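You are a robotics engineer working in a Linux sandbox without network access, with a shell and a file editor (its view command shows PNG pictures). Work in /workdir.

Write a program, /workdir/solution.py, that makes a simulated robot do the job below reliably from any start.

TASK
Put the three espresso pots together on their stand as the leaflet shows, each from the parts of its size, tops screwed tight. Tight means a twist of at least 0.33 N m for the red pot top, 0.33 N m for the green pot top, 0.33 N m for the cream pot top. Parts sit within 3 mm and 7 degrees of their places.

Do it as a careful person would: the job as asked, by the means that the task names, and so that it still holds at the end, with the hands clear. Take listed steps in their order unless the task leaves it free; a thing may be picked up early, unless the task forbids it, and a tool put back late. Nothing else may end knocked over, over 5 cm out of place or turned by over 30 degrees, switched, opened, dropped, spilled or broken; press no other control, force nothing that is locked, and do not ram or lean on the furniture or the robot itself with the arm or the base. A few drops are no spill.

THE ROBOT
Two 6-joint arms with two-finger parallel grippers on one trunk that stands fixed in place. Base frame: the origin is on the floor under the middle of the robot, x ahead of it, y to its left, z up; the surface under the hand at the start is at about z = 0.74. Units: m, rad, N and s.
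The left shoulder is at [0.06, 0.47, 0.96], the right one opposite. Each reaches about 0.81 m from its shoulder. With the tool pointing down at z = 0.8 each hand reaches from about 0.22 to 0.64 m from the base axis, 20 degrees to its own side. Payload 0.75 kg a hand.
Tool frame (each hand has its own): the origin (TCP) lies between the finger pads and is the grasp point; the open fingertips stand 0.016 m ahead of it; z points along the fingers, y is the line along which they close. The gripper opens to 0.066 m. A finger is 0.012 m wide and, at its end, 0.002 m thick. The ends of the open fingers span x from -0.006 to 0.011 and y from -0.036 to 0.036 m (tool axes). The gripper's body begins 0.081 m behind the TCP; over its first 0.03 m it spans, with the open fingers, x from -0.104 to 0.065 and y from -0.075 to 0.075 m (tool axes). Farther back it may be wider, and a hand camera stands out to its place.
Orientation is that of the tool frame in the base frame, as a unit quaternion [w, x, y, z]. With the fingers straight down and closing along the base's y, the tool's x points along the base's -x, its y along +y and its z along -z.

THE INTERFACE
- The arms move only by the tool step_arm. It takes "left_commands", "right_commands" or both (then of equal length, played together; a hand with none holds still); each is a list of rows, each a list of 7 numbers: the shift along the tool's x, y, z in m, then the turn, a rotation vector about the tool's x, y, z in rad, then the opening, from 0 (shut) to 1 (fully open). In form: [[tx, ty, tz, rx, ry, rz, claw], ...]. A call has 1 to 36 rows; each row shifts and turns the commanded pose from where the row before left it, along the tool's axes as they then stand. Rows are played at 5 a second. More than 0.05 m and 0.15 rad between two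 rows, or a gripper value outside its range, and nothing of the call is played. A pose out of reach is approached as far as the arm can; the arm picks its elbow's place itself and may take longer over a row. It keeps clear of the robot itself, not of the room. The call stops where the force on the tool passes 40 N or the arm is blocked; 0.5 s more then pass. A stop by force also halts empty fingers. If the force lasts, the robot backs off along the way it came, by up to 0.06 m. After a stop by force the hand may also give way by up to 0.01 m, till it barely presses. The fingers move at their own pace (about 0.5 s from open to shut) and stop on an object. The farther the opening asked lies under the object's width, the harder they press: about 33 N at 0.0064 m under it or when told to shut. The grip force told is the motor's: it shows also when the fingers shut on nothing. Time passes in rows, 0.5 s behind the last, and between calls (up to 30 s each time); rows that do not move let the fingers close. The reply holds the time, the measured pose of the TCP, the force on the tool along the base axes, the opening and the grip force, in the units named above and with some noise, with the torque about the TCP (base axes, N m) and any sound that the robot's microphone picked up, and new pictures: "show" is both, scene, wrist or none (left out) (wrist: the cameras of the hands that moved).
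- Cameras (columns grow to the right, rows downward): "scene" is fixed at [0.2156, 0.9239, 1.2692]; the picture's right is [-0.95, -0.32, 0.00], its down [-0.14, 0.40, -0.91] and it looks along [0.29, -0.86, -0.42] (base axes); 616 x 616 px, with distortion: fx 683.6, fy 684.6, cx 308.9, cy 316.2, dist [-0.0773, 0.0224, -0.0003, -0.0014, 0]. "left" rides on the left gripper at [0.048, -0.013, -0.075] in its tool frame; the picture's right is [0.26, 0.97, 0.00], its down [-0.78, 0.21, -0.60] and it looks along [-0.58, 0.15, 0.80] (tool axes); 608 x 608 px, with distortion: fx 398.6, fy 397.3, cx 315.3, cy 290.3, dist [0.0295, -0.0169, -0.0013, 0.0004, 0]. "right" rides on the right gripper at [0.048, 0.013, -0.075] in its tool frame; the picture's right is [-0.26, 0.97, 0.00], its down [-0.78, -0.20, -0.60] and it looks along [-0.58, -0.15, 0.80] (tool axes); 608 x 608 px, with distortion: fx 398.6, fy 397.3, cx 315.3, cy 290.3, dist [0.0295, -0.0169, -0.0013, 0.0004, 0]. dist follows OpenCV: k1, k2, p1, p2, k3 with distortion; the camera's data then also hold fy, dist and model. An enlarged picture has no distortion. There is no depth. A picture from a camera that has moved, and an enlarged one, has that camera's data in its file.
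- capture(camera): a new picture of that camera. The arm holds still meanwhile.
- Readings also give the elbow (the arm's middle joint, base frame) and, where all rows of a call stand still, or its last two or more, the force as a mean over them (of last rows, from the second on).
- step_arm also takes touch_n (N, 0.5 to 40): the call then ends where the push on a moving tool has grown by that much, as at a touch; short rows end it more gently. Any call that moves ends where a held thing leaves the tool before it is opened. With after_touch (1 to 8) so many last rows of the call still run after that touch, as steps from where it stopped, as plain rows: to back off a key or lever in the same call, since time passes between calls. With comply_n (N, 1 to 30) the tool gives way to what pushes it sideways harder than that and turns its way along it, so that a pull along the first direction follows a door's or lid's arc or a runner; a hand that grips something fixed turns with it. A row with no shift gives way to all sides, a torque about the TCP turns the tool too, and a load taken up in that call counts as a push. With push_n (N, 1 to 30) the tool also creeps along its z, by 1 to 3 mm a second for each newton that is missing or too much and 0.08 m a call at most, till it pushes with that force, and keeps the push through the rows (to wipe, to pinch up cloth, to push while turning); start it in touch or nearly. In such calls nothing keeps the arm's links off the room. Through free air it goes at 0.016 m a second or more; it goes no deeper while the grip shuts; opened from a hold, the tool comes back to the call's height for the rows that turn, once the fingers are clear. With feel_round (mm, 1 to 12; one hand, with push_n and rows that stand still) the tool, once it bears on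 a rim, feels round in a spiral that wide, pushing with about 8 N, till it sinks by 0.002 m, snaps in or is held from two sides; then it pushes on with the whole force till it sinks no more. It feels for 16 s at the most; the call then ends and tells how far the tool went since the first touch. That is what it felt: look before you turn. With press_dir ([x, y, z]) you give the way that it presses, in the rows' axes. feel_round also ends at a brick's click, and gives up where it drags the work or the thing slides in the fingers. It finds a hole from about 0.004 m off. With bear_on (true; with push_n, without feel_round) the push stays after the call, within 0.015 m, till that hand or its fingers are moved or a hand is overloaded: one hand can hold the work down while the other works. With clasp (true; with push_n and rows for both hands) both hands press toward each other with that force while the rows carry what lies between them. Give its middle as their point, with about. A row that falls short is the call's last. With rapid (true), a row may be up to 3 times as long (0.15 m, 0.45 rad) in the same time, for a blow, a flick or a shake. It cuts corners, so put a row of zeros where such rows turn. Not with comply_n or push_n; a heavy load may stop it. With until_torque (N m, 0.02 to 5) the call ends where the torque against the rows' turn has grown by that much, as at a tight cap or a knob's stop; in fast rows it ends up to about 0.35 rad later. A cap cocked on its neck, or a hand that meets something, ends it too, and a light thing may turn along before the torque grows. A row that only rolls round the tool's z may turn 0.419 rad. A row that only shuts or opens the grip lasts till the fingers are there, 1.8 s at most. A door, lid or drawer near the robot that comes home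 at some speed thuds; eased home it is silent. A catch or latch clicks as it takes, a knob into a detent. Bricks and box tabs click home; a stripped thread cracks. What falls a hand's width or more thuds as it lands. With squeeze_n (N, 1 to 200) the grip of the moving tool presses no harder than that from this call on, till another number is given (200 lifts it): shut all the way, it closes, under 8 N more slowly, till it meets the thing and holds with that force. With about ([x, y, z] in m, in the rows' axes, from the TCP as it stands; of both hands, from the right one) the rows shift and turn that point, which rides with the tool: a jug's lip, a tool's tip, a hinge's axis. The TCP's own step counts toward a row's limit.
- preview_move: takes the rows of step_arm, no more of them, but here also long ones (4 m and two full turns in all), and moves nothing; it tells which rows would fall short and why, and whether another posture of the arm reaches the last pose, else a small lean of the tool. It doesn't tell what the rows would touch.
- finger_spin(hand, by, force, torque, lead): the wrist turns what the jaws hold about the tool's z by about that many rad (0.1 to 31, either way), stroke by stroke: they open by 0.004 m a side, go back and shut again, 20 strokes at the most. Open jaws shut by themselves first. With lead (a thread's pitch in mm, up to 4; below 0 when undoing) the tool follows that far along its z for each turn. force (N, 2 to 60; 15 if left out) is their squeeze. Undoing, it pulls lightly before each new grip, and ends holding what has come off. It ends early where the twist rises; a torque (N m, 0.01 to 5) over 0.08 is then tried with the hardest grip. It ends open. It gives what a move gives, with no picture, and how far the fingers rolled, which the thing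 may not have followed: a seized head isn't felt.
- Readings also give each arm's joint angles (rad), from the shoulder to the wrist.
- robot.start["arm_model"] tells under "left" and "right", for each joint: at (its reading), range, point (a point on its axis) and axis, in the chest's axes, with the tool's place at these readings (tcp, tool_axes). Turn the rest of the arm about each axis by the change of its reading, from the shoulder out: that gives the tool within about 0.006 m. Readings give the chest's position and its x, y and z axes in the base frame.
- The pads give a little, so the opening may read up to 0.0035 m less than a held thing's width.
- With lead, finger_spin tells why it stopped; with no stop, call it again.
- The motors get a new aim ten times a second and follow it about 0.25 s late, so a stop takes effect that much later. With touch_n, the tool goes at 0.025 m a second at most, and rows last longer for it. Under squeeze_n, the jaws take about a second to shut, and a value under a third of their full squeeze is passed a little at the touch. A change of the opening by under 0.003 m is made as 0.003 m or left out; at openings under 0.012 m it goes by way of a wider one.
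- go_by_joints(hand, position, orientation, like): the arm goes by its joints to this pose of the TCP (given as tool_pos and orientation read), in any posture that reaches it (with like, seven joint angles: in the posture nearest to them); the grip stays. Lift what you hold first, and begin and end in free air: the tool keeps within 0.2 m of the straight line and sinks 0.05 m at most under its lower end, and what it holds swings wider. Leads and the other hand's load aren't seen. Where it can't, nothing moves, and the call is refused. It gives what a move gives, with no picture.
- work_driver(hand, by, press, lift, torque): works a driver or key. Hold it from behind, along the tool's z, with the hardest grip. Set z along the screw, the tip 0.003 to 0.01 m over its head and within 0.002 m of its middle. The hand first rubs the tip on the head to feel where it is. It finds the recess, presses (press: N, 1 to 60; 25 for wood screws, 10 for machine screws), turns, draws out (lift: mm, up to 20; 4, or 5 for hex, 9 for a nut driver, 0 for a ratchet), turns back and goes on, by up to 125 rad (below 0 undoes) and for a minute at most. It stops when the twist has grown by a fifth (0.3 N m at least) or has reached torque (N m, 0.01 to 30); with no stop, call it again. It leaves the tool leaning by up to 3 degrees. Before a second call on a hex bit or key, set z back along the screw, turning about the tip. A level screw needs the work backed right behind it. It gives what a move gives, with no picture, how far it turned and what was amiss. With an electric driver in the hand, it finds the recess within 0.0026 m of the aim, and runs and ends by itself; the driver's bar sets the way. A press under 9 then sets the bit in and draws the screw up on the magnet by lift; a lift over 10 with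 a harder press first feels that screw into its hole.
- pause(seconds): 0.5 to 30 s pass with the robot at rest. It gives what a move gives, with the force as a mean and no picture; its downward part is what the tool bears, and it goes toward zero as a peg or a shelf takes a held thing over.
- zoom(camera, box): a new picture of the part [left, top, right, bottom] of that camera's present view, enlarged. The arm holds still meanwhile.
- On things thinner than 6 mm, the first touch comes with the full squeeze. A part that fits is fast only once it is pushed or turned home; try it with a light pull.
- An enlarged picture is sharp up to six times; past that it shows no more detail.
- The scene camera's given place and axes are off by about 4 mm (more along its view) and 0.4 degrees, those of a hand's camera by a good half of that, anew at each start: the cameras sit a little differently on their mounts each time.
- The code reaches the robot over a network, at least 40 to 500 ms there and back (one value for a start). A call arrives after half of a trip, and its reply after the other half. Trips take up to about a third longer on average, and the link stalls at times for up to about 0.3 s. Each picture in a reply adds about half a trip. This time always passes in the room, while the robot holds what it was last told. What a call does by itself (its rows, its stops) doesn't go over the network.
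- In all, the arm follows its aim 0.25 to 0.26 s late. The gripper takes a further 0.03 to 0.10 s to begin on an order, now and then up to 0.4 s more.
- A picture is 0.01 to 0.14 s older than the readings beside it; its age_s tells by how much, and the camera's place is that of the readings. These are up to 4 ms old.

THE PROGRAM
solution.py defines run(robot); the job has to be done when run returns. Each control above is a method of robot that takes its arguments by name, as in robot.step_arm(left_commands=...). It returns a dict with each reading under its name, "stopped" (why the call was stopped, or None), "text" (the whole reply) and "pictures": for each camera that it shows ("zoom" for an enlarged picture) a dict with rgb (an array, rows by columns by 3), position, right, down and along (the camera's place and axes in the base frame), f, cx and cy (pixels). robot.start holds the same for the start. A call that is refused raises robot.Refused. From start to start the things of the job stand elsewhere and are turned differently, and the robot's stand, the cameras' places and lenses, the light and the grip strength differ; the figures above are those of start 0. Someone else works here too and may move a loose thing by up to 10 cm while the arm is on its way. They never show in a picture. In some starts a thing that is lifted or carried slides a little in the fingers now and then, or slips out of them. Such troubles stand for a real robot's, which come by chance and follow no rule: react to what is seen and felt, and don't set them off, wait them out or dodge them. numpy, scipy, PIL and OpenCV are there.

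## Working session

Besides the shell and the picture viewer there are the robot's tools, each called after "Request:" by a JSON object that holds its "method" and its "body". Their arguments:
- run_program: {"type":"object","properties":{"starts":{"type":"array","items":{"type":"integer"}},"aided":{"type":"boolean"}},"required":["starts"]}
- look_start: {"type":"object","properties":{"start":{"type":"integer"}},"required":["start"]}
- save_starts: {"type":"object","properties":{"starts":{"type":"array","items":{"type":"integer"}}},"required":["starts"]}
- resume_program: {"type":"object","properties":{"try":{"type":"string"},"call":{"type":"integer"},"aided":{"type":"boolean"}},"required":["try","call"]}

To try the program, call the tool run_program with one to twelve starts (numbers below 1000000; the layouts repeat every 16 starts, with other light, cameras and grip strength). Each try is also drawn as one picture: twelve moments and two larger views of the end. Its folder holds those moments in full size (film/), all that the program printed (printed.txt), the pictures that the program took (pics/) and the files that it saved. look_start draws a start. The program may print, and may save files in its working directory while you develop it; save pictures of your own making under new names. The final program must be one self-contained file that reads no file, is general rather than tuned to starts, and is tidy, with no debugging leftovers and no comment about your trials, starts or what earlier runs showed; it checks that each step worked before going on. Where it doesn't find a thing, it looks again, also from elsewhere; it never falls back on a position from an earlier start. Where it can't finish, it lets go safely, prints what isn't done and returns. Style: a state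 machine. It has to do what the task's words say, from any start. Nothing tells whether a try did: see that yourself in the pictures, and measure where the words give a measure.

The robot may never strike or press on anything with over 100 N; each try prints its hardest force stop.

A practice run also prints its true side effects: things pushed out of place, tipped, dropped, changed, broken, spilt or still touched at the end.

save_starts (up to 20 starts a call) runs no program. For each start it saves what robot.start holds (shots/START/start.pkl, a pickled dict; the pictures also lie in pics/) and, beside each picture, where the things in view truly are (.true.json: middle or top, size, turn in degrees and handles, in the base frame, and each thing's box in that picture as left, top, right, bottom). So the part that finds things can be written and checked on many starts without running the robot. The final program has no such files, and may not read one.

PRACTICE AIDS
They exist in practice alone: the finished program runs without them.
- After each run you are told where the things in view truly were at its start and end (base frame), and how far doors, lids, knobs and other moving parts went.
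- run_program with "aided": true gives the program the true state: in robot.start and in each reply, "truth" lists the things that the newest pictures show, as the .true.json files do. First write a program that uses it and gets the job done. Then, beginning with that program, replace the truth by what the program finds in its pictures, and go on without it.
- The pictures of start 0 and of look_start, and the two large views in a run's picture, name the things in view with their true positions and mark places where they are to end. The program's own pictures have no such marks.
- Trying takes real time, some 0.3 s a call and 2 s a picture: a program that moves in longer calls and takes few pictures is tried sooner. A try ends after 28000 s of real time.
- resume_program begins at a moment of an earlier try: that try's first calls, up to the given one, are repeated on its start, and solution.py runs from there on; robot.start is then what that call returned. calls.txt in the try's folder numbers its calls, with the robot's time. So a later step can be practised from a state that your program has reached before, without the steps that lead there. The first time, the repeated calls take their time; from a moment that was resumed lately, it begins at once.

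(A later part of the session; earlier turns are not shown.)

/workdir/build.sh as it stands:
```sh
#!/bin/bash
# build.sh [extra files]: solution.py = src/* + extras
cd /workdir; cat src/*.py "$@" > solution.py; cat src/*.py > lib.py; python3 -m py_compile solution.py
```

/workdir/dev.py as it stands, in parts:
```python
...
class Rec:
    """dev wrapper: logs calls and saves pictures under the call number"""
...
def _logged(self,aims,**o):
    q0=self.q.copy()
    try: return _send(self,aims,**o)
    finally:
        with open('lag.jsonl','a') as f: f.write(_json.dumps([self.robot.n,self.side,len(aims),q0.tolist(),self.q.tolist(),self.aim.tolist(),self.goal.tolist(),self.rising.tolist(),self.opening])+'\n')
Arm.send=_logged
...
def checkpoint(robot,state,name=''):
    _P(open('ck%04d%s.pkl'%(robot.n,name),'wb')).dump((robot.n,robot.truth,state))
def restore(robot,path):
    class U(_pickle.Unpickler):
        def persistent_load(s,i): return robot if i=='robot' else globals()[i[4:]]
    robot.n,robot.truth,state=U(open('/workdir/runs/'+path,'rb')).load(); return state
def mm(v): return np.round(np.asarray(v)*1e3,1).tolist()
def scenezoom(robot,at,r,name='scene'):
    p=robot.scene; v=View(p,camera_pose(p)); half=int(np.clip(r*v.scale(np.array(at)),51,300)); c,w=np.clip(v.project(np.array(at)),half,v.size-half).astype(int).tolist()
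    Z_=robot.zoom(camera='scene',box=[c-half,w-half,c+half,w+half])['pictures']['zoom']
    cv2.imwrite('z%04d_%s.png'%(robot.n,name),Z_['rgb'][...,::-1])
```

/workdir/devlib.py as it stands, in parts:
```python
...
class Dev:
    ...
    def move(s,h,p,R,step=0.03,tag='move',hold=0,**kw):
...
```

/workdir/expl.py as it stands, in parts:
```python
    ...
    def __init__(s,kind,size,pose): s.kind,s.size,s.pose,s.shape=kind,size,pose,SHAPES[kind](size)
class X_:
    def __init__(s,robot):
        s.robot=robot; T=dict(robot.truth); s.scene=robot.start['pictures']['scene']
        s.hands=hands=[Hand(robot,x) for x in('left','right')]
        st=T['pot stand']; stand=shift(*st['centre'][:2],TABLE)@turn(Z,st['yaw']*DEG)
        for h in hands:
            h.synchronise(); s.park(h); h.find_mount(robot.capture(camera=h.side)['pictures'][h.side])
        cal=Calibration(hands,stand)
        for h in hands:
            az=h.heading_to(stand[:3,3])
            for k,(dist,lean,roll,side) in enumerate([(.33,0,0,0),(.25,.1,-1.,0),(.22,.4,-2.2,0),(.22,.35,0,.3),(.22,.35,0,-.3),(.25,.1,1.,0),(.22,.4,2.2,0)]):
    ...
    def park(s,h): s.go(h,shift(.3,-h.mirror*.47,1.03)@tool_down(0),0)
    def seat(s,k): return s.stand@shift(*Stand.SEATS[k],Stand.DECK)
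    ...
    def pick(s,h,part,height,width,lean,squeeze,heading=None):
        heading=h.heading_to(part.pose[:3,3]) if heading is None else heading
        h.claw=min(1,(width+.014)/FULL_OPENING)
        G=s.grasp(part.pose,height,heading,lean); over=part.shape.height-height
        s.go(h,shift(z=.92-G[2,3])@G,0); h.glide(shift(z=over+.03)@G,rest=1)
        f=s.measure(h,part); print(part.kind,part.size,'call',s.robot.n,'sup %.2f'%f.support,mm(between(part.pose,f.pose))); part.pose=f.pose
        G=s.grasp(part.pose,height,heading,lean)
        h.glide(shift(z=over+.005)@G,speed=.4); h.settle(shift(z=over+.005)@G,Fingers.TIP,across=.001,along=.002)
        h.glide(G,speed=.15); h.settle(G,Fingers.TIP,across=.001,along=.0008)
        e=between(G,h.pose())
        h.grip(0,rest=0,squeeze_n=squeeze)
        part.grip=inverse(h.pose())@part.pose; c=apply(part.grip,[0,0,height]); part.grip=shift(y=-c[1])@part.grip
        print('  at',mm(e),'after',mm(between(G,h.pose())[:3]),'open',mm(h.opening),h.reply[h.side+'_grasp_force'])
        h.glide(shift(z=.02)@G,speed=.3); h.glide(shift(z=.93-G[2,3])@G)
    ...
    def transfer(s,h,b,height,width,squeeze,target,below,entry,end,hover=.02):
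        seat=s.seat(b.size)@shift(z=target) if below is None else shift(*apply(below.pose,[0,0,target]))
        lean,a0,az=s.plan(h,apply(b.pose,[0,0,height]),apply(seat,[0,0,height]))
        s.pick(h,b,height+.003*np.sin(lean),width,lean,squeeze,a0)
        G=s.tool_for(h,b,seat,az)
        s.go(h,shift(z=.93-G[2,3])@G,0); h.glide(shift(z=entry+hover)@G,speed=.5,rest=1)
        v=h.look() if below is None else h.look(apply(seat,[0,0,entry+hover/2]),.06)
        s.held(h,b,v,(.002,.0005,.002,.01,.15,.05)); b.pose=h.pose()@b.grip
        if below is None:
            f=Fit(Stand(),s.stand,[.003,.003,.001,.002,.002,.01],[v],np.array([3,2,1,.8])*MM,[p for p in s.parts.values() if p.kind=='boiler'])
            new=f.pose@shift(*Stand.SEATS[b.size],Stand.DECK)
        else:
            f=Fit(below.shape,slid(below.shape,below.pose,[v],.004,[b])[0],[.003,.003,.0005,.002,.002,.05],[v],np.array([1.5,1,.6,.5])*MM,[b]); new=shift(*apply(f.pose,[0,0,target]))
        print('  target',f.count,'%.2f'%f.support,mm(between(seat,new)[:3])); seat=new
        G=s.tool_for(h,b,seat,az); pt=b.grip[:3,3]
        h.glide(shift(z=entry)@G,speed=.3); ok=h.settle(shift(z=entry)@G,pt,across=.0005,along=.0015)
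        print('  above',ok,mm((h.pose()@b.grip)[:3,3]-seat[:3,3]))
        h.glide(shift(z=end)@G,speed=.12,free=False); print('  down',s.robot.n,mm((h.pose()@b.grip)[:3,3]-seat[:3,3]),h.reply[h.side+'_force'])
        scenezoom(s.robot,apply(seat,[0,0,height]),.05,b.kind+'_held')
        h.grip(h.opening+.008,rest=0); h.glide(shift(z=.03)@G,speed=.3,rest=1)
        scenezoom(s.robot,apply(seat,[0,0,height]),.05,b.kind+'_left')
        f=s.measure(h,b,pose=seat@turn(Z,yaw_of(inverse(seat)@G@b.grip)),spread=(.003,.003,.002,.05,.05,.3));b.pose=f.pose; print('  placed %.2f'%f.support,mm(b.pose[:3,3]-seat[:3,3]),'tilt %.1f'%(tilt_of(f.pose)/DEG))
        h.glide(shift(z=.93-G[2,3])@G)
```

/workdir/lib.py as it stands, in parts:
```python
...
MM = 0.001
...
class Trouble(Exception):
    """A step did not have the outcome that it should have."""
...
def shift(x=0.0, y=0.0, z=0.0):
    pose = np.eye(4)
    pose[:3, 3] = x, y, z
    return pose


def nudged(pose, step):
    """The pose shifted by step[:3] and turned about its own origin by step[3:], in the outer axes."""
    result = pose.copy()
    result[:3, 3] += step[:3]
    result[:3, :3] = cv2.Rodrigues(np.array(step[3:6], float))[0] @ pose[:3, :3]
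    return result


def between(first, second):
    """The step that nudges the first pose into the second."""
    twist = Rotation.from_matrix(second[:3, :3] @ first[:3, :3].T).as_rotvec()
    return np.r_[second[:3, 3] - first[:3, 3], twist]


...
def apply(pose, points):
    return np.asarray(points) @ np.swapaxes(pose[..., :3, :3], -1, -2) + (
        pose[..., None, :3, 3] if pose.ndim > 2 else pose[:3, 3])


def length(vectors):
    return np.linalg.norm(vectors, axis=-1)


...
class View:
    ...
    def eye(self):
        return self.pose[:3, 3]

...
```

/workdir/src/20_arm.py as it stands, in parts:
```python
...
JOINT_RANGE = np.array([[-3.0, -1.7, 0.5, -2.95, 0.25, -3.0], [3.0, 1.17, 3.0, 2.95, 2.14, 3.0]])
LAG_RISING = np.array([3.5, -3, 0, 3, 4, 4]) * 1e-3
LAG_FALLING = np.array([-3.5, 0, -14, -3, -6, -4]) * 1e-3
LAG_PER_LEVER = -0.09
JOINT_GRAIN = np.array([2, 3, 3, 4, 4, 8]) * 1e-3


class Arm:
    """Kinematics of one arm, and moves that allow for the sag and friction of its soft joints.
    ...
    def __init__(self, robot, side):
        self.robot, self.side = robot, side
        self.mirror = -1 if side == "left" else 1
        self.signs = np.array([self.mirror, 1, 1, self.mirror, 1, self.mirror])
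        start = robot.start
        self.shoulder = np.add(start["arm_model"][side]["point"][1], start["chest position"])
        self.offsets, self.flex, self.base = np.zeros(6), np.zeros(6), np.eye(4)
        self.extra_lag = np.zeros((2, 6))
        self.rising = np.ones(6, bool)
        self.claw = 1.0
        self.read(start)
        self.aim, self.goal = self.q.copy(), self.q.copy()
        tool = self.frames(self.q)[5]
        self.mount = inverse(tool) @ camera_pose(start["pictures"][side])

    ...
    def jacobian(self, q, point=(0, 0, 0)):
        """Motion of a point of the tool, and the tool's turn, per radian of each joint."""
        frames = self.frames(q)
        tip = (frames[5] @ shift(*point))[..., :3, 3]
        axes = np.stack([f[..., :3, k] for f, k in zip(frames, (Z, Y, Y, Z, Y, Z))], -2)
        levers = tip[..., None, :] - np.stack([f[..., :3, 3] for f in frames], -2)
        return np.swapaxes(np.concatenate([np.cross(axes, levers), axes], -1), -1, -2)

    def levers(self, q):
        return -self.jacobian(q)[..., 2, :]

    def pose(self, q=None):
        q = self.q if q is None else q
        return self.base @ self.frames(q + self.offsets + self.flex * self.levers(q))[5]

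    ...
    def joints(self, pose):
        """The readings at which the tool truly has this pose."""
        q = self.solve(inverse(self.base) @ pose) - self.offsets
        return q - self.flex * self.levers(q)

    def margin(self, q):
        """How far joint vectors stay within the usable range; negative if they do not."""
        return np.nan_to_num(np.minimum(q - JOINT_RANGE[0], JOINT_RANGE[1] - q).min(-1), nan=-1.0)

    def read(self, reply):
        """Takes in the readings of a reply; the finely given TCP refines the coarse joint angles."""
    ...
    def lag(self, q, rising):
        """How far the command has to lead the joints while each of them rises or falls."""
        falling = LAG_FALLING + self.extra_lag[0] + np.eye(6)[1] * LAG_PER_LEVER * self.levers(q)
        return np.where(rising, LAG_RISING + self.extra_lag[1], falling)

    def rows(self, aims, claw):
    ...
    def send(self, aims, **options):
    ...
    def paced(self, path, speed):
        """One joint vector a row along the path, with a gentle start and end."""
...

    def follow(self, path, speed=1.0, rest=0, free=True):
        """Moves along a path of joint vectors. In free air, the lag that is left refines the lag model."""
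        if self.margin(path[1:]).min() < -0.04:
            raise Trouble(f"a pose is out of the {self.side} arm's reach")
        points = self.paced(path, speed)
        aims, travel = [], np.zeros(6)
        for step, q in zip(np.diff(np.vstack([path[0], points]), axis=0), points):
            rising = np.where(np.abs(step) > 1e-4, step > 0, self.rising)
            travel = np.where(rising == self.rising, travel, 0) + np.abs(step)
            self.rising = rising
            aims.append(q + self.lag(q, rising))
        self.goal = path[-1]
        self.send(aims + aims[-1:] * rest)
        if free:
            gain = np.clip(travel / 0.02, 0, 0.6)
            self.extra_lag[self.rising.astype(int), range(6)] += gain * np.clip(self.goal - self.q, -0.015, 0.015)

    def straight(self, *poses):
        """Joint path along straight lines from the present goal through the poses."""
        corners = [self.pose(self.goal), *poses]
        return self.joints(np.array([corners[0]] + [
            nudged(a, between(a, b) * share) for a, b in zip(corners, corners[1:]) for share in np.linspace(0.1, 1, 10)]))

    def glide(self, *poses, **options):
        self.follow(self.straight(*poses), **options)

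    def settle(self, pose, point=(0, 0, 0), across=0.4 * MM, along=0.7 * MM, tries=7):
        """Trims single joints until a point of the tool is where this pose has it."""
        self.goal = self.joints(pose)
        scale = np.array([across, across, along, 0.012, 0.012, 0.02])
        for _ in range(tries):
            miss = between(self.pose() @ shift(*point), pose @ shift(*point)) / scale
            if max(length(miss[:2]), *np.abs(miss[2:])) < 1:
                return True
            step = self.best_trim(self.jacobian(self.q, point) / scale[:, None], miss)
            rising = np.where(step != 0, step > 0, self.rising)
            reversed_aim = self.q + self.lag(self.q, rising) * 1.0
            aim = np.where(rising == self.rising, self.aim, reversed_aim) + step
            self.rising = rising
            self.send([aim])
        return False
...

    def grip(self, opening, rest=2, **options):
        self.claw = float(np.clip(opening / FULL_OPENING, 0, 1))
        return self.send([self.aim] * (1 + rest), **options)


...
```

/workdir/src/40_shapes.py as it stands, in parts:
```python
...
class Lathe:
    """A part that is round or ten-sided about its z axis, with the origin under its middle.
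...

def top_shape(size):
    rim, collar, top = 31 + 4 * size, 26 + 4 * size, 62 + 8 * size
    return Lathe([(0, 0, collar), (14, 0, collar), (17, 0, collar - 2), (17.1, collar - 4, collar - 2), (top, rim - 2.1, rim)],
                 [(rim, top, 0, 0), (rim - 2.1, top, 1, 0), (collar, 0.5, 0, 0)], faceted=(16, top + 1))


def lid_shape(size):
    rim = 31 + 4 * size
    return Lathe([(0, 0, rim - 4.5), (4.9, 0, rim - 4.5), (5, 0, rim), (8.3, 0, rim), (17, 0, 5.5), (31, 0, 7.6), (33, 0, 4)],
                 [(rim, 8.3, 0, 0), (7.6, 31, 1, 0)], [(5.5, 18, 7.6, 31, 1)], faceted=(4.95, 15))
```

View /workdir/v/a.png

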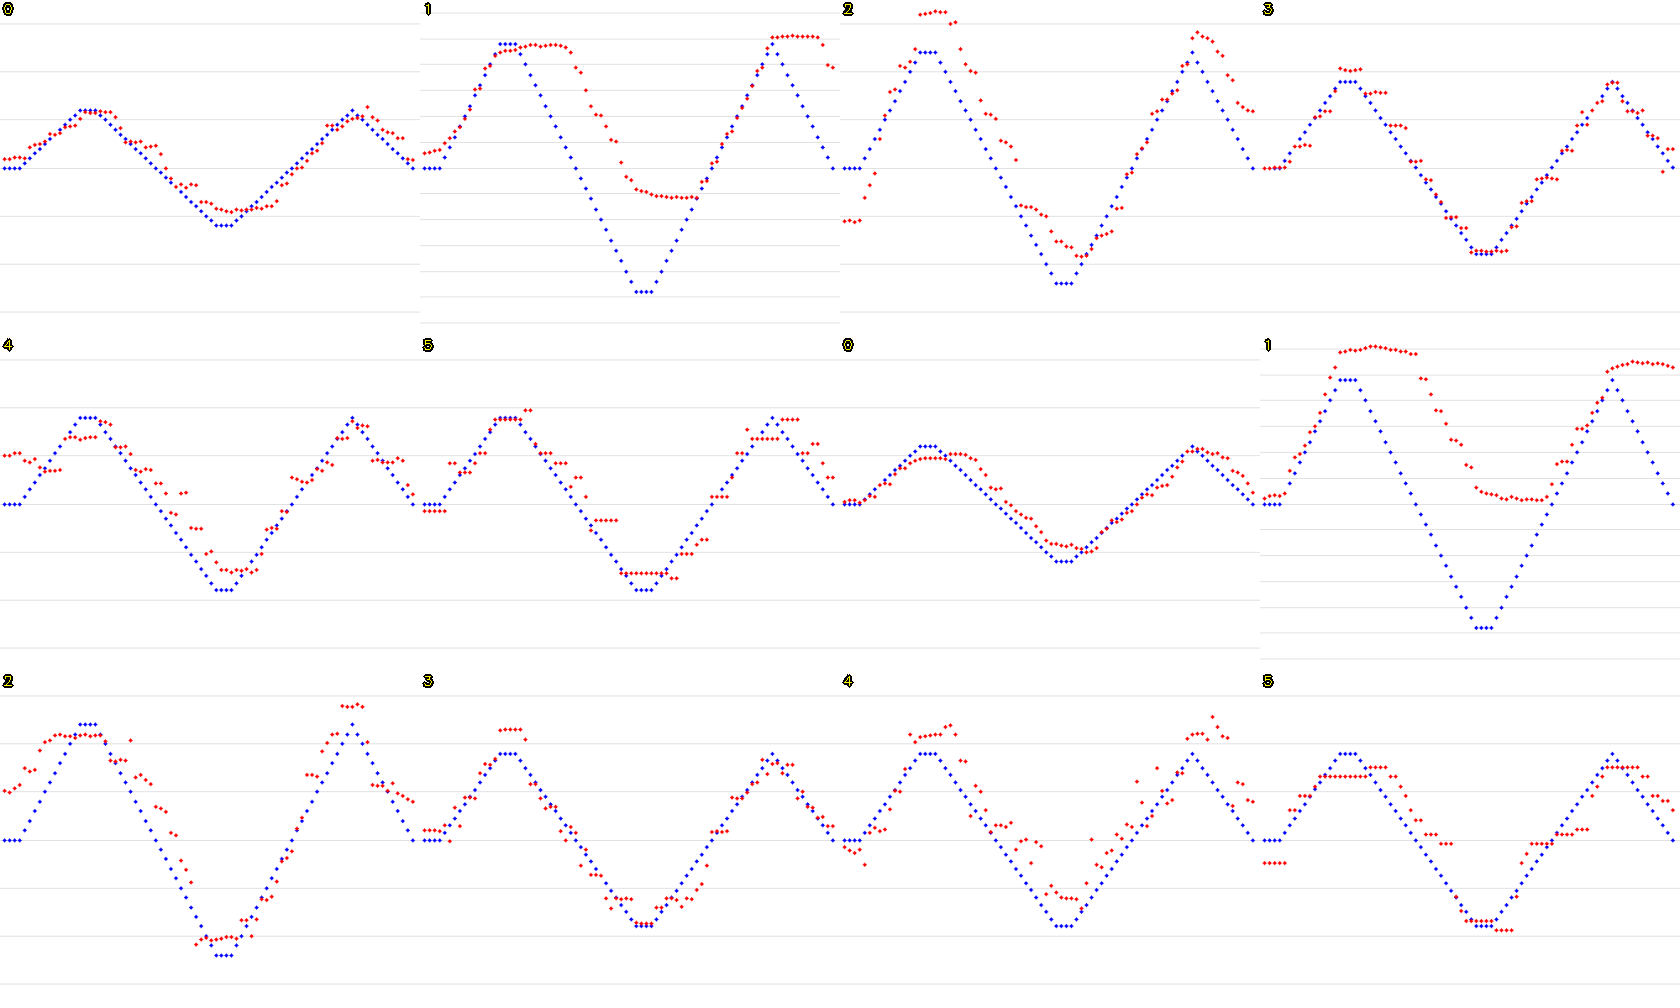

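```bash
cd /workdir; python3 - <<'EOF'
import re
s=open('src/20_arm.py').read()
s=s.replace('''LAG_RISING = np.array([3.5, -3, 0, 3, 4, 4]) * 1e-3
LAG_FALLING = np.array([-3.5, 0, -14, -3, -6, -4]) * 1e-3
LAG_PER_LEVER = -0.09
JOINT_GRAIN = np.array([2, 3, 3, 4, 4, 8]) * 1e-3
''','''LAG = np.array([[-2, 0, -7, -1, -5, -2], [2, 6, 1, 1, -1, 2]]) * 1e-3
SHOULDER_LAG_PER_LEVER = np.array([-0.09, -0.025])
STEP_DOUBT = np.array([1.2, 1.5, 2.5, 2, 2.5, 3]) * 1e-3
REVERSAL_DOUBT = np.array([1.6, 9, 4, 2.2, 3.2, 3.5]) * 1e-3
''')
s=s.replace("        self.extra_lag = np.zeros((2, 6))\n","        self.trim = np.zeros(6)\n")
s=s.replace('''        falling = LAG_FALLING + self.extra_lag[0] + np.eye(6)[1] * LAG_PER_LEVER * self.levers(q)
        return np.where(rising, LAG_RISING + self.extra_lag[1], falling)
''','''        lag = np.where(rising, LAG[1], LAG[0])
        lag[1] += SHOULDER_LAG_PER_LEVER[int(rising[1])] * self.levers(q)[1]
        return lag
''')
a=s.index('    def follow('); b=s.index('    def grip(')
s=s[:a]+'''    def follow(self, path, speed=1.0, rest=0, free=True):
        """Moves along a path of joint vectors. In free air, the lag that is left trims the next move."""
        if self.margin(path[1:]).min() < -0.04:
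            raise Trouble(f"a pose is out of the {self.side} arm's reach")
        points = self.paced(path, speed)
        aims = []
        for step, q in zip(np.diff(np.vstack([path[0], points]), axis=0), points):
            self.rising = np.where(np.abs(step) > 3e-4, step > 0, self.rising)
            self.trim = self.trim * np.exp(-np.abs(step).max() / 0.2)
            aims.append(q + self.lag(q, self.rising) + self.trim)
        self.send(aims + aims[-1:] * rest)
        if free:
            self.learn_trim()

    def learn_trim(self):
        self.trim = np.clip(self.aim - self.q - self.lag(self.q, self.rising), -0.025, 0.025)

    def straight(self, *poses):
        """Joint path along straight lines from the present pose through the poses."""
        corners = [self.pose(), *poses]
        return self.joints(np.array([corners[0]] + [
            nudged(a, between(a, b) * share) for a, b in zip(corners, corners[1:]) for share in np.linspace(0.1, 1, 10)]))

    def glide(self, *poses, **options):
        self.follow(self.straight(*poses), **options)

    def miss(self, pose, point):
        """The step that takes a point of the tool to where this pose has it."""
        return between(self.pose() @ shift(*point), pose @ shift(*point))

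    def inch(self, step, point, scale):
        """A small step of a point of the tool, by the joints that are the least likely to stick or jump."""
        slope, wanted = self.jacobian(self.q, point) / scale[:, None], step / scale
        best, least = np.zeros(6), np.inf
        for chosen in map(np.array, itertools.product((False, True), repeat=6)):
            if chosen.any():
                change = np.zeros(6)
                change[chosen] = np.linalg.lstsq(slope[:, chosen], wanted, rcond=None)[0]
                doubt = np.where((change > 0) == self.rising, STEP_DOUBT, REVERSAL_DOUBT) + 0.1 * np.abs(change)
                cost = np.sum((wanted - slope @ change) ** 2) + 0.5 * np.sum((doubt * length(slope.T))[chosen] ** 2)
                if cost < least:
                    best, least = change, cost
        rising = np.where(best != 0, best > 0, self.rising)
        aim = self.aim + best + self.lag(self.q, rising) - self.lag(self.q, self.rising)
        self.rising = rising
        self.send([aim])

    def settle(self, pose, point=(0, 0, 0), across=0.4 * MM, along=0.7 * MM, tries=8):
        """Inches through free air until a point of the tool is where this pose has it."""
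        scale = np.array([across, across, along, 0.015, 0.015, 0.03])
        for left in range(tries, -1, -1):
            miss = self.miss(pose, point)
            close = max(length(miss[:2]) / across, *np.abs(miss / scale)[2:]) < 1
            if close or not left:
                self.learn_trim()
                return close
            self.inch(miss, point, scale)

    def sink(self, pose, point, press=4 * MM, stride=3 * MM):
        """Lowers a point of the tool straight toward its place until it is held up; returns the height left."""
        scale = np.array([0.4 * MM, 0.4 * MM, 1 * MM, 0.02, 0.02, 0.04])
        owed = 0.0
        while True:
            miss = self.miss(pose, point)
            if owed > press or miss[Z] > press / 2:
                return -miss[Z]
            self.inch(np.r_[miss[:2], -stride, miss[3:]], point, scale)
            owed = max(0.0, 0.75 * owed + stride - (self.miss(pose, point)[Z] - miss[Z]))

'''+s[b:]
s=s.replace("        self.aim, self.goal = self.q.copy(), self.q.copy()\n","        self.aim = self.q.copy()\n").replace("        self.goal = self.q.copy()\n","")
open('src/20_arm.py','w').write(s)
s=open('src/40_shapes.py').read()
a=s.index('def top_shape');b=s.index('def lid_shape')
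s=s[:a]+'''def top_shape(size):
    rim, collar, top = 30.8 + 4 * size, 26 + 4 * size, 63 + 8 * size
    return Lathe([(0, 0, collar), (15, 0, collar), (17, 0, collar - 2), (17.1, collar - 4, collar - 2), (top, rim - 2.1, rim)],
                 [(rim, top, 0, 0), (rim - 2.1, top, 1, 0), (collar, 0.3, 0, 0)], faceted=(16, top + 1))


'''+s[b:]
open('src/40_shapes.py','w').write(s)
s=open('dev.py').read().replace("self.goal.tolist()","0")
s+='''
_inch=Arm.inch
def _inch2(self,step,point,scale):
    a=apply(self.pose(),point); q=self.aim.copy(); _inch(self,step,point,scale)
    with open('inch.txt','a') as f: print(self.robot.n,'want',mm(step[:3]),'got',mm(apply(self.pose(),point)-a),'dq',mm(self.aim-q),self.reply[self.side+'_force'],file=f)
Arm.inch=_inch2
'''
open('dev.py','w').write(s)
s=open('expl.py').read().replace('h.goal','h.q')
a=s.index("        h.glide(shift(z=end)@G");b=s.index("        scenezoom(s.robot,apply(seat,[0,0,height]),.05,b.kind+'_held')")
s=s[:a]+"        h.sink(shift(z=end)@G,pt); print('  down',s.robot.n,mm((h.pose()@b.grip)[:3,3]-seat[:3,3]),h.reply[h.side+'_force'])\n"+s[b:]
s=s.replace("h.grip(0,rest=0,squeeze_n=squeeze)","h.grip(s.shut,rest=0 if s.shut==0 else 3,squeeze_n=squeeze)").replace("class X_:\n","class X_:\n    shut=0\n")
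open('expl.py','w').write(s)
EOF
cat > exp.py <<'EOF'
def run(robot):
    robot=Rec(robot); s=restore(robot,'010_start0/ck0036.pkl'); robot.scene=s.scene
    for h in s.hands: h.trim=np.zeros(6)
    h=s.hands[0];P=s.parts
    for k in (2,0,1):
        b=P['boiler',k]; s.transfer(h,b,b.shape.height-.008,.046+.008*k,20,0,None,.009,0)
    s.park(h); checkpoint(robot,s); h=s.hands[1]
    for k in range(3):
        b=P['basket',k]; s.transfer(h,b,b.shape.height-.007,.044+.008*k,8,.0085,P['boiler',k],.02+.002*k,.003,.03)
    checkpoint(robot,s)
EOF
./build.sh dev.py expl.py exp.py
```

```text
(no output)
```

Request:
{"method": "resume_program", "body": {"try": "010_start0", "call": 36}}

```text
start 0: the program crashed; ended at 140 s after 61 calls; force stops 0; side effects: none; picture: runs/012_start0/film.png
truly, at the start (base frame, m): pot stand middle [0.471, -0.042, 0.749], turned -71.0 degrees; small pot boiler middle [0.518, 0.223, 0.773], turned -152.0 degrees; small coffee basket middle [0.712, -0.334, 0.763], turned -54.0 degrees; small gasket middle [0.459, -0.348, 0.757], turned -91.0 degrees; small filter disc middle [0.377, -0.434, 0.757], turned -91.0 degrees; red pot lid middle [0.564, -0.542, 0.756], turned -92.0 degrees; medium pot boiler middle [0.761, 0.249, 0.769], turned 99.0 degrees; medium coffee basket middle [0.712, -0.418, 0.767], turned 77.0 degrees; medium gasket middle [0.457, -0.436, 0.757], turned -91.0 degrees; medium filter disc middle [0.38, -0.258, 0.757], turned -91.0 degrees; green pot lid middle [0.414, -0.554, 0.756], turned 140.0 degrees; large pot boiler middle [0.358, 0.27, 0.781], turned -4.0 degrees; large coffee basket middle [0.755, -0.571, 0.771], turned 111.0 degrees; large gasket middle [0.46, -0.26, 0.757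], turned -91.0 degrees; large filter disc middle [0.379, -0.346, 0.757], turned -91.0 degrees; cream pot lid middle [0.541, -0.349, 0.764], turned -91.0 degrees
truly, at the end (base frame, m): pot stand middle [0.471, -0.042, 0.749], turned -71.0 degrees; small pot boiler middle [0.395, 0.008, 0.777], turned -177.0 degrees; small coffee basket middle [0.712, -0.334, 0.763], turned -54.0 degrees; small gasket middle [0.459, -0.348, 0.757], turned -91.0 degrees; small filter disc middle [0.377, -0.434, 0.757], turned -91.0 degrees; red pot lid middle [0.564, -0.542, 0.756], turned -92.0 degrees; medium pot boiler middle [0.761, 0.249, 0.769], turned 99.0 degrees; medium coffee basket middle [0.712, -0.418, 0.767], turned 77.0 degrees; medium gasket middle [0.457, -0.436, 0.757], turned -91.0 degrees; medium filter disc middle [0.38, -0.258, 0.757], turned -91.0 degrees; green pot lid middle [0.414, -0.554, 0.756], turned 140.0 degrees; large pot boiler middle [0.523, -0.026, 0.785], turned -52.0 degrees; large coffee basket middle [0.755, -0.571, 0.771], turned 111.0 degrees; large gasket middle [0.46, -0.26, 0.757], turned -91.0 degrees; large filter disc middle [0.379, -0.346, 0.757], turned -91.0 degrees; cream pot lid middle [0.541, -0.349, 0.764], turned -91.0 degrees
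lean 0.55
boiler 2 call 39 sup 0.55 [-1.0, 0.0, 0.0, -0.0, 0.0, 471.0]
  at [-0.2, -0.9, -0.0, 7.4, -12.8, -5.2] after [-0.2, -0.8, -0.0] open 61.4 19.8
  held 52 sup 0.56 [0.1, 0.2, 0.9, 0.2, -0.3, -0.7] tilt 0.5 open 61.4
  target 42 0.79 [0.8, -1.0, 0.5]
  above True [-0.4, 0.1, 9.5]
  down 57 [0.2, -0.7, 0.2] [-4.1, 3.2, 5.0]
  placed 0.55 [-0.3, -0.7, 0.2] tilt 0.0
lean 0.05
boiler 0 call 66 sup 0.57 [-0.0, -0.1, 0.3, 0.6, 3.5, 4.8]
  at [0.8, -0.6, 0.6, 5.0, 2.8, -0.5] after [1.2, -0.1, 0.7] open 44.6 19.9
  held 78 sup 0.55 [-0.0, -0.1, -1.1, 4.2, -12.4, -4.6] tilt 0.9 open 44.6
  target 143 0.82 [-0.1, -0.0, 1.5]
  above False [-0.2, 0.6, 7.6]
  down 91 [0.3, -0.1, 1.9] [-3.9, 4.8, 2.9]
  placed 0.49 [0.1, -0.5, -0.2] tilt 0.7
Traceback (most recent call last):
  File "solution.py", line 868, in run
    b=P['boiler',k]; s.transfer(h,b,b.shape.height-.008,.046+.008*k,20,0,None,.009,0)
                     ~~~~~~~~~~^^^^^^^^^^^^^^^^^^^^^^^^^^^^^^^^^^^^^^^^^^^^^^^^^^^^^^
  File "solution.py", line 842, in transfer
    lean,a0,az=s.plan(h,apply(b.pose,[0,0,height]),apply(seat,[0,0,height]))
    ^^^^^^^^^^
TypeError: cannot unpack non-iterable NoneType object
```

```bash
cd /workdir; cat runs/012_start0/inch.txt | cut -c1-140; cat > exp.py <<'EOF'
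import traceback
def run(robot):
    robot=Rec(robot); s=restore(robot,'010_start0/ck0036.pkl'); robot.scene=s.scene
    for h in s.hands: h.trim=np.zeros(6)
    h=s.hands[0];P=s.parts
    for k in (2,0):
        b=P['boiler',k]; s.transfer(h,b,b.shape.height-.008,.046+.008*k,20,0,None,.009,0)
    s.park(h); checkpoint(robot,s); h=s.hands[1]
    for k in (0,2):
        b=P['basket',k]; s.transfer(h,b,b.shape.height-.007,.044+.008*k,8,.0085,P['boiler',k],.02+.002*k,.003,.03)
        checkpoint(robot,s)
    for k in (0,2):
        s.shut=.045+.008*k-.003
        b=P['gasket',k]; s.transfer(h,b,-.0005,.045+.008*k,200,P['basket',k].shape.height-.0035,P['basket',k],.006,0)
        checkpoint(robot,s)
    s.shut=0
    for k in (0,2):
        b=P['disc',k]; s.transfer(h,b,.001,.045+.008*k,5,.0005,P['gasket',k],.0055,0)
        checkpoint(robot,s)
    s.park(h); checkpoint(robot,s)
EOF
./build.sh dev.py expl.py exp.py
```

```text
42 want [0.7, 1.3, -1.4] got [-0.3, 1.2, -2.0] dq [7.2, 4.8, 0.0, 6.5, 0.0, -4.6] [-0.9, 0.2, 3.9]
43 want [1.0, 0.1, 0.6] got [0.0, 0.4, -0.3] dq [1.2, 0.0, 0.0, 10.1, 0.0, -8.7] [-2.3, 0.2, 4.3]
44 want [1.0, -0.3, 0.9] got [3.0, 0.2, 0.5] dq [0.0, 0.0, 0.0, 13.2, 0.0, -13.2] [-1.4, -1.5, 5.7]
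45 want [-2.0, -0.5, 0.4] got [-1.7, 0.6, -0.2] dq [-13.8, 0.0, 0.0, -10.7, 15.0, 0.0] [-0.4, 3.3, 4.3]
46 want [-0.3, -1.1, 0.6] got [-0.3, -1.9, 0.7] dq [-3.5, 0.0, 0.0, 7.5, 0.0, 10.0] [1.1, 0.2, 3.2]
54 want [0.4, -0.1, -3.0] got [0.3, -0.7, -3.8] dq [0.0, 5.3, 0.0, 0.0, -5.7, 10.4] [0.2, 0.5, 2.5]
55 want [0.1, 0.7, -3.0] got [0.0, 1.7, -4.1] dq [0.0, 3.5, 0.0, 0.0, 0.0, 12.8] [-5.3, 5.8, 2.8]
56 want [0.1, -1.0, -3.0] got [-0.0, -1.5, -1.1] dq [0.0, 5.7, 0.0, 0.0, -8.2, -22.2] [2.2, -2.1, 2.6]
57 want [0.1, 0.5, -3.0] got [0.3, -0.3, -0.4] dq [0.0, 3.2, 0.0, 0.0, 0.0, 13.8] [-4.1, 3.2, 5.0]
69 want [0.0, 1.4, -0.8] got [-0.1, 1.3, -1.9] dq [0.0, 1.7, 0.0, 6.0, 0.0, -4.2] [1.9, -0.7, 4.7]
70 want [0.1, 0.1, 1.1] got [-0.4, 0.1, -0.8] dq [0.0, 0.0, 0.0, 0.0, 0.0, -0.3] [3.4, -1.9, 5.0]
71 want [0.5, -0.0, 1.9] got [-0.2, 0.1, 0.3] dq [0.0, 0.0, -14.9, 0.0, 12.5, 0.0] [-14.4, 7.8, 1.1]
72 want [0.7, -0.2, 1.5] got [1.5, -0.7, 2.2] dq [0.0, 0.0, -5.5, 0.0, 4.9, 0.0] [-15.6, 8.5, 1.1]
80 want [-0.9, -1.1, 0.5] got [0.2, -0.0, 0.0] dq [0.0, 0.0, 0.0, -7.2, 0.0, 0.0] [-9.4, 12.6, 1.1]
81 want [-1.1, -1.0, 0.5] got [-0.1, -1.0, -0.5] dq [0.0, 0.0, 0.0, -5.9, 0.0, 0.0] [-14.1, 19.6, 0.2]
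82 want [-1.0, -0.0, 0.9] got [-0.6, -1.4, -0.3] dq [0.0, 0.0, 0.0, -3.2, 0.0, 8.9] [-4.5, 5.3, 1.7]
83 want [-0.4, 1.4, 1.3] got [0.8, 1.1, -0.6] dq [0.0, 0.0, 0.0, 4.1, 9.3, 4.5] [-1.6, 0.4, 1.6]
84 want [-1.2, 0.3, 1.8] got [-0.4, 0.6, -0.2] dq [0.0, 0.0, 0.0, -4.8, 3.5, -7.6] [1.0, -1.7, 0.1]
85 want [-0.8, -0.3, 2.1] got [-0.7, 0.8, -0.4] dq [0.0, 0.0, 0.0, -3.1, 0.0, 0.0] [-3.3, 4.7, -0.1]
86 want [-0.1, -1.1, 2.5] got [-2.2, -0.6, 1.2] dq [0.0, 0.0, -3.1, -2.6, 0.0, 0.0] [-14.2, 18.4, 0.3]
87 want [2.1, -0.4, 1.2] got [1.9, 0.2, -0.2] dq [0.0, 0.0, -5.1, 7.9, 0.0, 0.0] [-2.4, 1.3, 1.6]
88 want [0.2, -0.6, -3.0] got [0.5, -0.5, -0.1] dq [0.0, 5.2, 0.0, 0.0, -10.6, -8.9] [-10.6, 14.2, 1.3]
89 want [-0.3, -0.1, -3.0] got [0.6, -1.4, -1.9] dq [0.0, 5.2, 0.0, 0.0, -3.8, -10.5] [-8.6, 12.1, 2.1]
90 want [-0.9, 1.2, -3.0] got [0.1, 1.3, -3.2] dq [0.0, 6.2, 0.0, 0.0, 0.0, 19.5] [-13.9, 17.7, 0.6]
91 want [-1.0, -0.0, -3.0] got [-0.7, -0.2, -0.4] dq [0.0, 4.1, 0.0, -5.3, 0.0, 6.1] [-3.9, 4.8, 2.9]
```

Request:
{"method": "resume_program", "body": {"try": "010_start0", "call": 36}}

```text
start 0: the program crashed; ended at 247 s after 149 calls; force stops 0; side effects: pot small gasket is still touched; picture: runs/013_start0/film.png
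truly, at the start (base frame, m): pot stand middle [0.471, -0.042, 0.749], turned -71.0 degrees; small pot boiler middle [0.518, 0.223, 0.773], turned -152.0 degrees; small coffee basket middle [0.712, -0.334, 0.763], turned -54.0 degrees; small gasket middle [0.459, -0.348, 0.757], turned -91.0 degrees; small filter disc middle [0.377, -0.434, 0.757], turned -91.0 degrees; red pot lid middle [0.564, -0.542, 0.756], turned -92.0 degrees; medium pot boiler middle [0.761, 0.249, 0.769], turned 99.0 degrees; medium coffee basket middle [0.712, -0.418, 0.767], turned 77.0 degrees; medium gasket middle [0.457, -0.436, 0.757], turned -91.0 degrees; medium filter disc middle [0.38, -0.258, 0.757], turned -91.0 degrees; green pot lid middle [0.414, -0.554, 0.756], turned 140.0 degrees; large pot boiler middle [0.358, 0.27, 0.781], turned -4.0 degrees; large coffee basket middle [0.755, -0.571, 0.771], turned 111.0 degrees; large gasket middle [0.46, -0.26, 0.757], turned -91.0 degrees; large filter disc middle [0.379, -0.346, 0.757], turned -91.0 degrees; cream pot lid middle [0.541, -0.349, 0.764], turned -91.0 degrees
truly, at the end (base frame, m): pot stand middle [0.471, -0.042, 0.749], turned -71.0 degrees; small pot boiler middle [0.396, 0.008, 0.777], turned -179.0 degrees; small coffee basket middle [0.395, 0.007, 0.783], turned -10.0 degrees; small gasket middle [0.461, -0.346, 0.757], turned -85.0 degrees; small filter disc middle [0.383, -0.44, 0.757], turned -88.0 degrees; red pot lid middle [0.564, -0.542, 0.756], turned -92.0 degrees; medium pot boiler middle [0.761, 0.249, 0.769], turned 99.0 degrees; medium coffee basket middle [0.712, -0.418, 0.767], turned 77.0 degrees; medium gasket middle [0.463, -0.438, 0.757], turned -89.0 degrees; large pot boiler middle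 [0.523, -0.024, 0.785], turned -52.0 degrees; large coffee basket middle [0.524, -0.024, 0.791], turned -179.0 degrees; large gasket middle [0.459, -0.262, 0.757], turned -89.0 degrees; large filter disc middle [0.381, -0.353, 0.757], turned -89.0 degrees; cream pot lid middle [0.543, -0.348, 0.764], turned -89.0 degrees; red pot top middle [0.361, 0.393, 0.779], turned 179.0 degrees; green pot top middle [0.498, 0.347, 0.783], turned 90.0 degrees
, -0.2, -3.5, 6.4, 3.8] after [0.3, 0.0, -0.3] open 44.6 19.8
  held 82 sup 0.64 [0.1, 0.0, -1.1, 8.7, -10.6, -16.6] tilt 0.6 open 44.6
  target 129 0.81 [-0.1, 0.9, 0.3]
  above True [-0.0, 0.1, 8.1]
  down 93 [0.6, -1.2, 1.6] [-12.6, 18.5, 5.3]
  placed 0.50 [0.6, -1.5, 0.5] tilt 0.8
lean 0.55
basket 0 call 103 sup 0.50 [4.9, 0.9, -0.3, 0.4, 0.1, -0.5]
  at [-0.3, -0.5, -0.1, 3.3, -0.8, -2.4] after [-0.1, -1.0, -0.2] open 43.3 9.3
  held 115 sup 0.46 [-0.1, 0.4, -1.1, -1.6, -4.6, 24.7] tilt 1.0 open 43.3
  target 126 0.43 [0.9, -0.7, -0.0]
  above False [-0.5, 0.9, 17.0]
  down 130 [0.8, 1.1, 5.9] [-4.6, -5.7, 7.4]
  placed 0.49 [0.6, 0.2, -1.4] tilt 0.7
lean 0.80
basket 2 call 139 sup 0.65 [4.6, 0.3, 0.3, 0.7, 0.4, 0.0]
  at [-0.6, -1.5, -2.4, -1.5, 3.4, 4.3] after [0.4, -1.4, -0.8] open 58.3 9.1
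  held 156 sup 0.57 [-3.2, 0.5, 2.6, -0.6, -10.0, 15.7] tilt 0.7 open 58.3
  target 71 0.35 [2.0, 1.7, 0.1]
  above False [0.1, -0.8, 20.7]
  down 168 [2.4, 1.9, 16.3] [1.5, -0.3, 6.3]
  placed 0.57 [-2.1, 0.2, -0.4] tilt 0.9
lean 0.10
gasket 0 call 177 sup 0.86 [1.6, -0.0, -0.1, 0.1, 0.3, 0.1]
Traceback (most recent call last):
  File "solution.py", line 876, in run
    b=P['gasket',k]; s.transfer(h,b,-.0005,.045+.008*k,200,P['basket',k].shape.height-.0035,P['basket',k],.006,0)
                     ~~~~~~~~~~^^^^^^^^^^^^^^^^^^^^^^^^^^^^^^^^^^^^^^^^^^^^^^^^^^^^^^^^^^^^^^^^^^^^^^^^^^^^^^^^^^
  File "solution.py", line 843, in transfer
    s.pick(h,b,height+.003*np.sin(lean),width,lean,squeeze,a0)
    ~~~~~~^^^^^^^^^^^^^^^^^^^^^^^^^^^^^^^^^^^^^^^^^^^^^^^^^^^^
  File "solution.py", line 825, in pick
    h.grip(s.shut,rest=0 if s.shut==0 else 3,squeeze_n=squeeze)
    ~~~~~~^^^^^^^^^^^^^^^^^^^^^^^^^^^^^^^^^^^^^^^^^^^^^^^^^^^^^
  File "solution.py", line 296, in grip
    return self.send([self.aim] * (1 + rest), **options)
           ~~~~~~~~~^^^^^^^^^^^^^^^^^^^^^^^^^^^^^^^^^^^^
  File "solution.py", line 739, in _logged
    try: return _send(self,aims,**o)
                ~~~~~^^^^^^^^^^^^^^^
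  File "solution.py", line 202, in send
    raise Trouble(f"the {self.side} arm was stopped: {reply['stopped']}")
<run_path>.Trouble: the right arm was stopped: stopped in row 4 (right hand): the held thing left the tool; the commanded pose is now the measured one
```

```bash
cd /workdir; ls runs/013_start0 | grep -E "ck|z0" | tr '\n' ' '; tail -1 runs/013_start0/log.jsonl | python3 -c "
import json,sys
d=json.loads(sys.stdin.read());print(d['n'],d['text'][:900])"; sed -n '/^15[7-9]\|^16[0-9]/p' runs/013_start0/inch.txt | cut -c1-130; tail -8 runs/013_start0/inch.txt | cut -c1-130
```

```text
ck0100.pkl ck0136.pkl ck0174.pkl z0061_boiler_held.png z0064_boiler_left.png z0094_boiler_held.png z0097_boiler_left.png z0131_basket_held.png z0134_basket_left.png z0169_basket_held.png z0172_basket_left.png 185 time_s: 247.2
left_tool_pos: [0.2871, 0.4744, 1.032]
left_orientation: [-0.013, 0.026, 1.0, 0.0]
left_force: [-0.2, 0.3, 0.4]
left_mean force: [0.17, -0.24, -0.03]
left_wrist_torque: [-0.01, -0.01, 0.0]
left_opening: 0.0526
left_grasp_force: 0.0
left_joint angles: [-0.017, -0.415, 0.0, 2.075, -0.002, 1.508, -0.072]
left_elbow: [-0.006, 0.4689, 1.2589]
right_tool_pos: [0.4603, -0.3517, 0.7694]
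right_orientation: [0.013, -0.119, 0.993, 0.014]
right_force: [-4.1, -0.6, -0.2]
right_mean force: [-5.47, -0.6, 3.27]
right_wrist_torque: [0.04, -0.36, 0.01]
right_opening: 0.0422
right_grasp_force: 0.7
right_joint angles: [0.276, 0.539, 0.0, 1.845, 0.035, 0.73, 0.009]
right_elbow: [0.2571, -0.414, 1.1873]
right joints allow a turn about the tool's z of: [2.967, -2.967]
chest position: [-0.0, 0.0, 0.9601]
chest axes: [[1.0, 0.0, 0.0], [0.0, 1.0, 0.0], [0.0, 0.0, 1.0]]
stopped in row 4 (right hand):
158 want [2.0, -1.0, 0.8] got [3.0, -1.1, -0.3] dq [0.0, 0.0, 0.0, -12.6, -8.4, 18.5] [1.7, 0.2, 3.7]
159 want [-1.0, 0.1, 1.1] got [-0.6, -0.8, -1.2] dq [0.0, 0.0, 0.0, 0.0, 0.0, 17.0] [0.0, 0.6, 2.2]
160 want [-0.4, 0.9, 2.4] got [-0.3, 0.6, 0.2] dq [0.0, 0.0, 0.0, 13.5, 0.0, -16.6] [-2.3, -2.2, 3.6]
161 want [-0.1, 0.3, 2.2] got [-0.0, -0.0, -0.2] dq [0.0, 0.0, 0.0, 6.3, 0.0, -11.9] [-3.0, -1.3, 3.3]
162 want [-0.1, 0.4, 2.4] got [-0.0, 0.4, 0.2] dq [0.0, 0.0, 0.0, 6.9, 0.0, -13.2] [-2.9, -2.2, 3.3]
163 want [-0.1, -0.1, 2.2] got [-0.0, 0.8, 0.1] dq [0.0, 0.0, 0.0, 0.0, 0.0, -1.5] [-1.8, -2.2, 2.9]
164 want [-0.0, -0.8, 2.1] got [0.1, 0.1, -0.3] dq [0.0, 0.0, 0.0, -8.8, 0.0, 9.2] [-1.8, -1.3, 4.8]
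165 want [-0.1, -1.0, 2.3] got [-0.0, -1.7, -1.0] dq [0.0, 0.0, 0.0, -8.2, 0.0, 7.4] [2.0, 0.7, 3.2]
166 want [-0.1, 0.8, -3.0] got [-0.1, -0.0, -3.4] dq [0.0, 6.1, 0.0, 22.7, 0.0, -50.6] [-5.9, -4.8, 4.6]
167 want [0.0, 0.8, -3.0] got [-0.4, 0.3, -1.5] dq [0.0, 6.7, 0.0, 13.8, -6.4, 0.0] [-4.0, -3.5, 3.6]
168 want [0.5, 0.5, -3.0] got [2.9, 2.4, 0.6] dq [0.0, 6.6, 0.0, 11.5, -7.7, 0.0] [1.5, -0.3, 6.3]
166 want [-0.1, 0.8, -3.0] got [-0.1, -0.0, -3.4] dq [0.0, 6.1, 0.0, 22.7, 0.0, -50.6] [-5.9, -4.8, 4.6]
167 want [0.0, 0.8, -3.0] got [-0.4, 0.3, -1.5] dq [0.0, 6.7, 0.0, 13.8, -6.4, 0.0] [-4.0, -3.5, 3.6]
168 want [0.5, 0.5, -3.0] got [2.9, 2.4, 0.6] dq [0.0, 6.6, 0.0, 11.5, -7.7, 0.0] [1.5, -0.3, 6.3]
179 want [1.8, 0.1, -0.9] got [0.9, 0.2, -1.8] dq [0.0, 2.4, 0.0, -4.2, -9.8, 4.9] [2.8, 0.0, 4.2]
181 want [1.8, 0.1, 1.2] got [3.6, 1.0, 0.8] dq [0.0, 0.0, -4.6, -4.4, 0.0, 0.0] [-10.1, -3.2, 2.7]
182 want [-1.8, -0.9, 0.4] got [-1.1, -2.2, -0.1] dq [0.0, 0.0, 0.0, -2.7, 12.6, 0.0] [-7.1, -2.4, 1.6]
183 want [-0.7, 1.2, 0.5] got [-0.4, 1.4, -0.4] dq [0.0, 0.0, 0.0, 11.7, 0.0, -2.6] [-10.4, -2.3, 3.1]
184 want [-0.3, -0.2, 0.9] got [0.2, 0.1, 0.1] dq [0.0, 0.0, 0.0, 0.0, 0.0, -4.3] [-9.5, -1.1, 3.1]
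```

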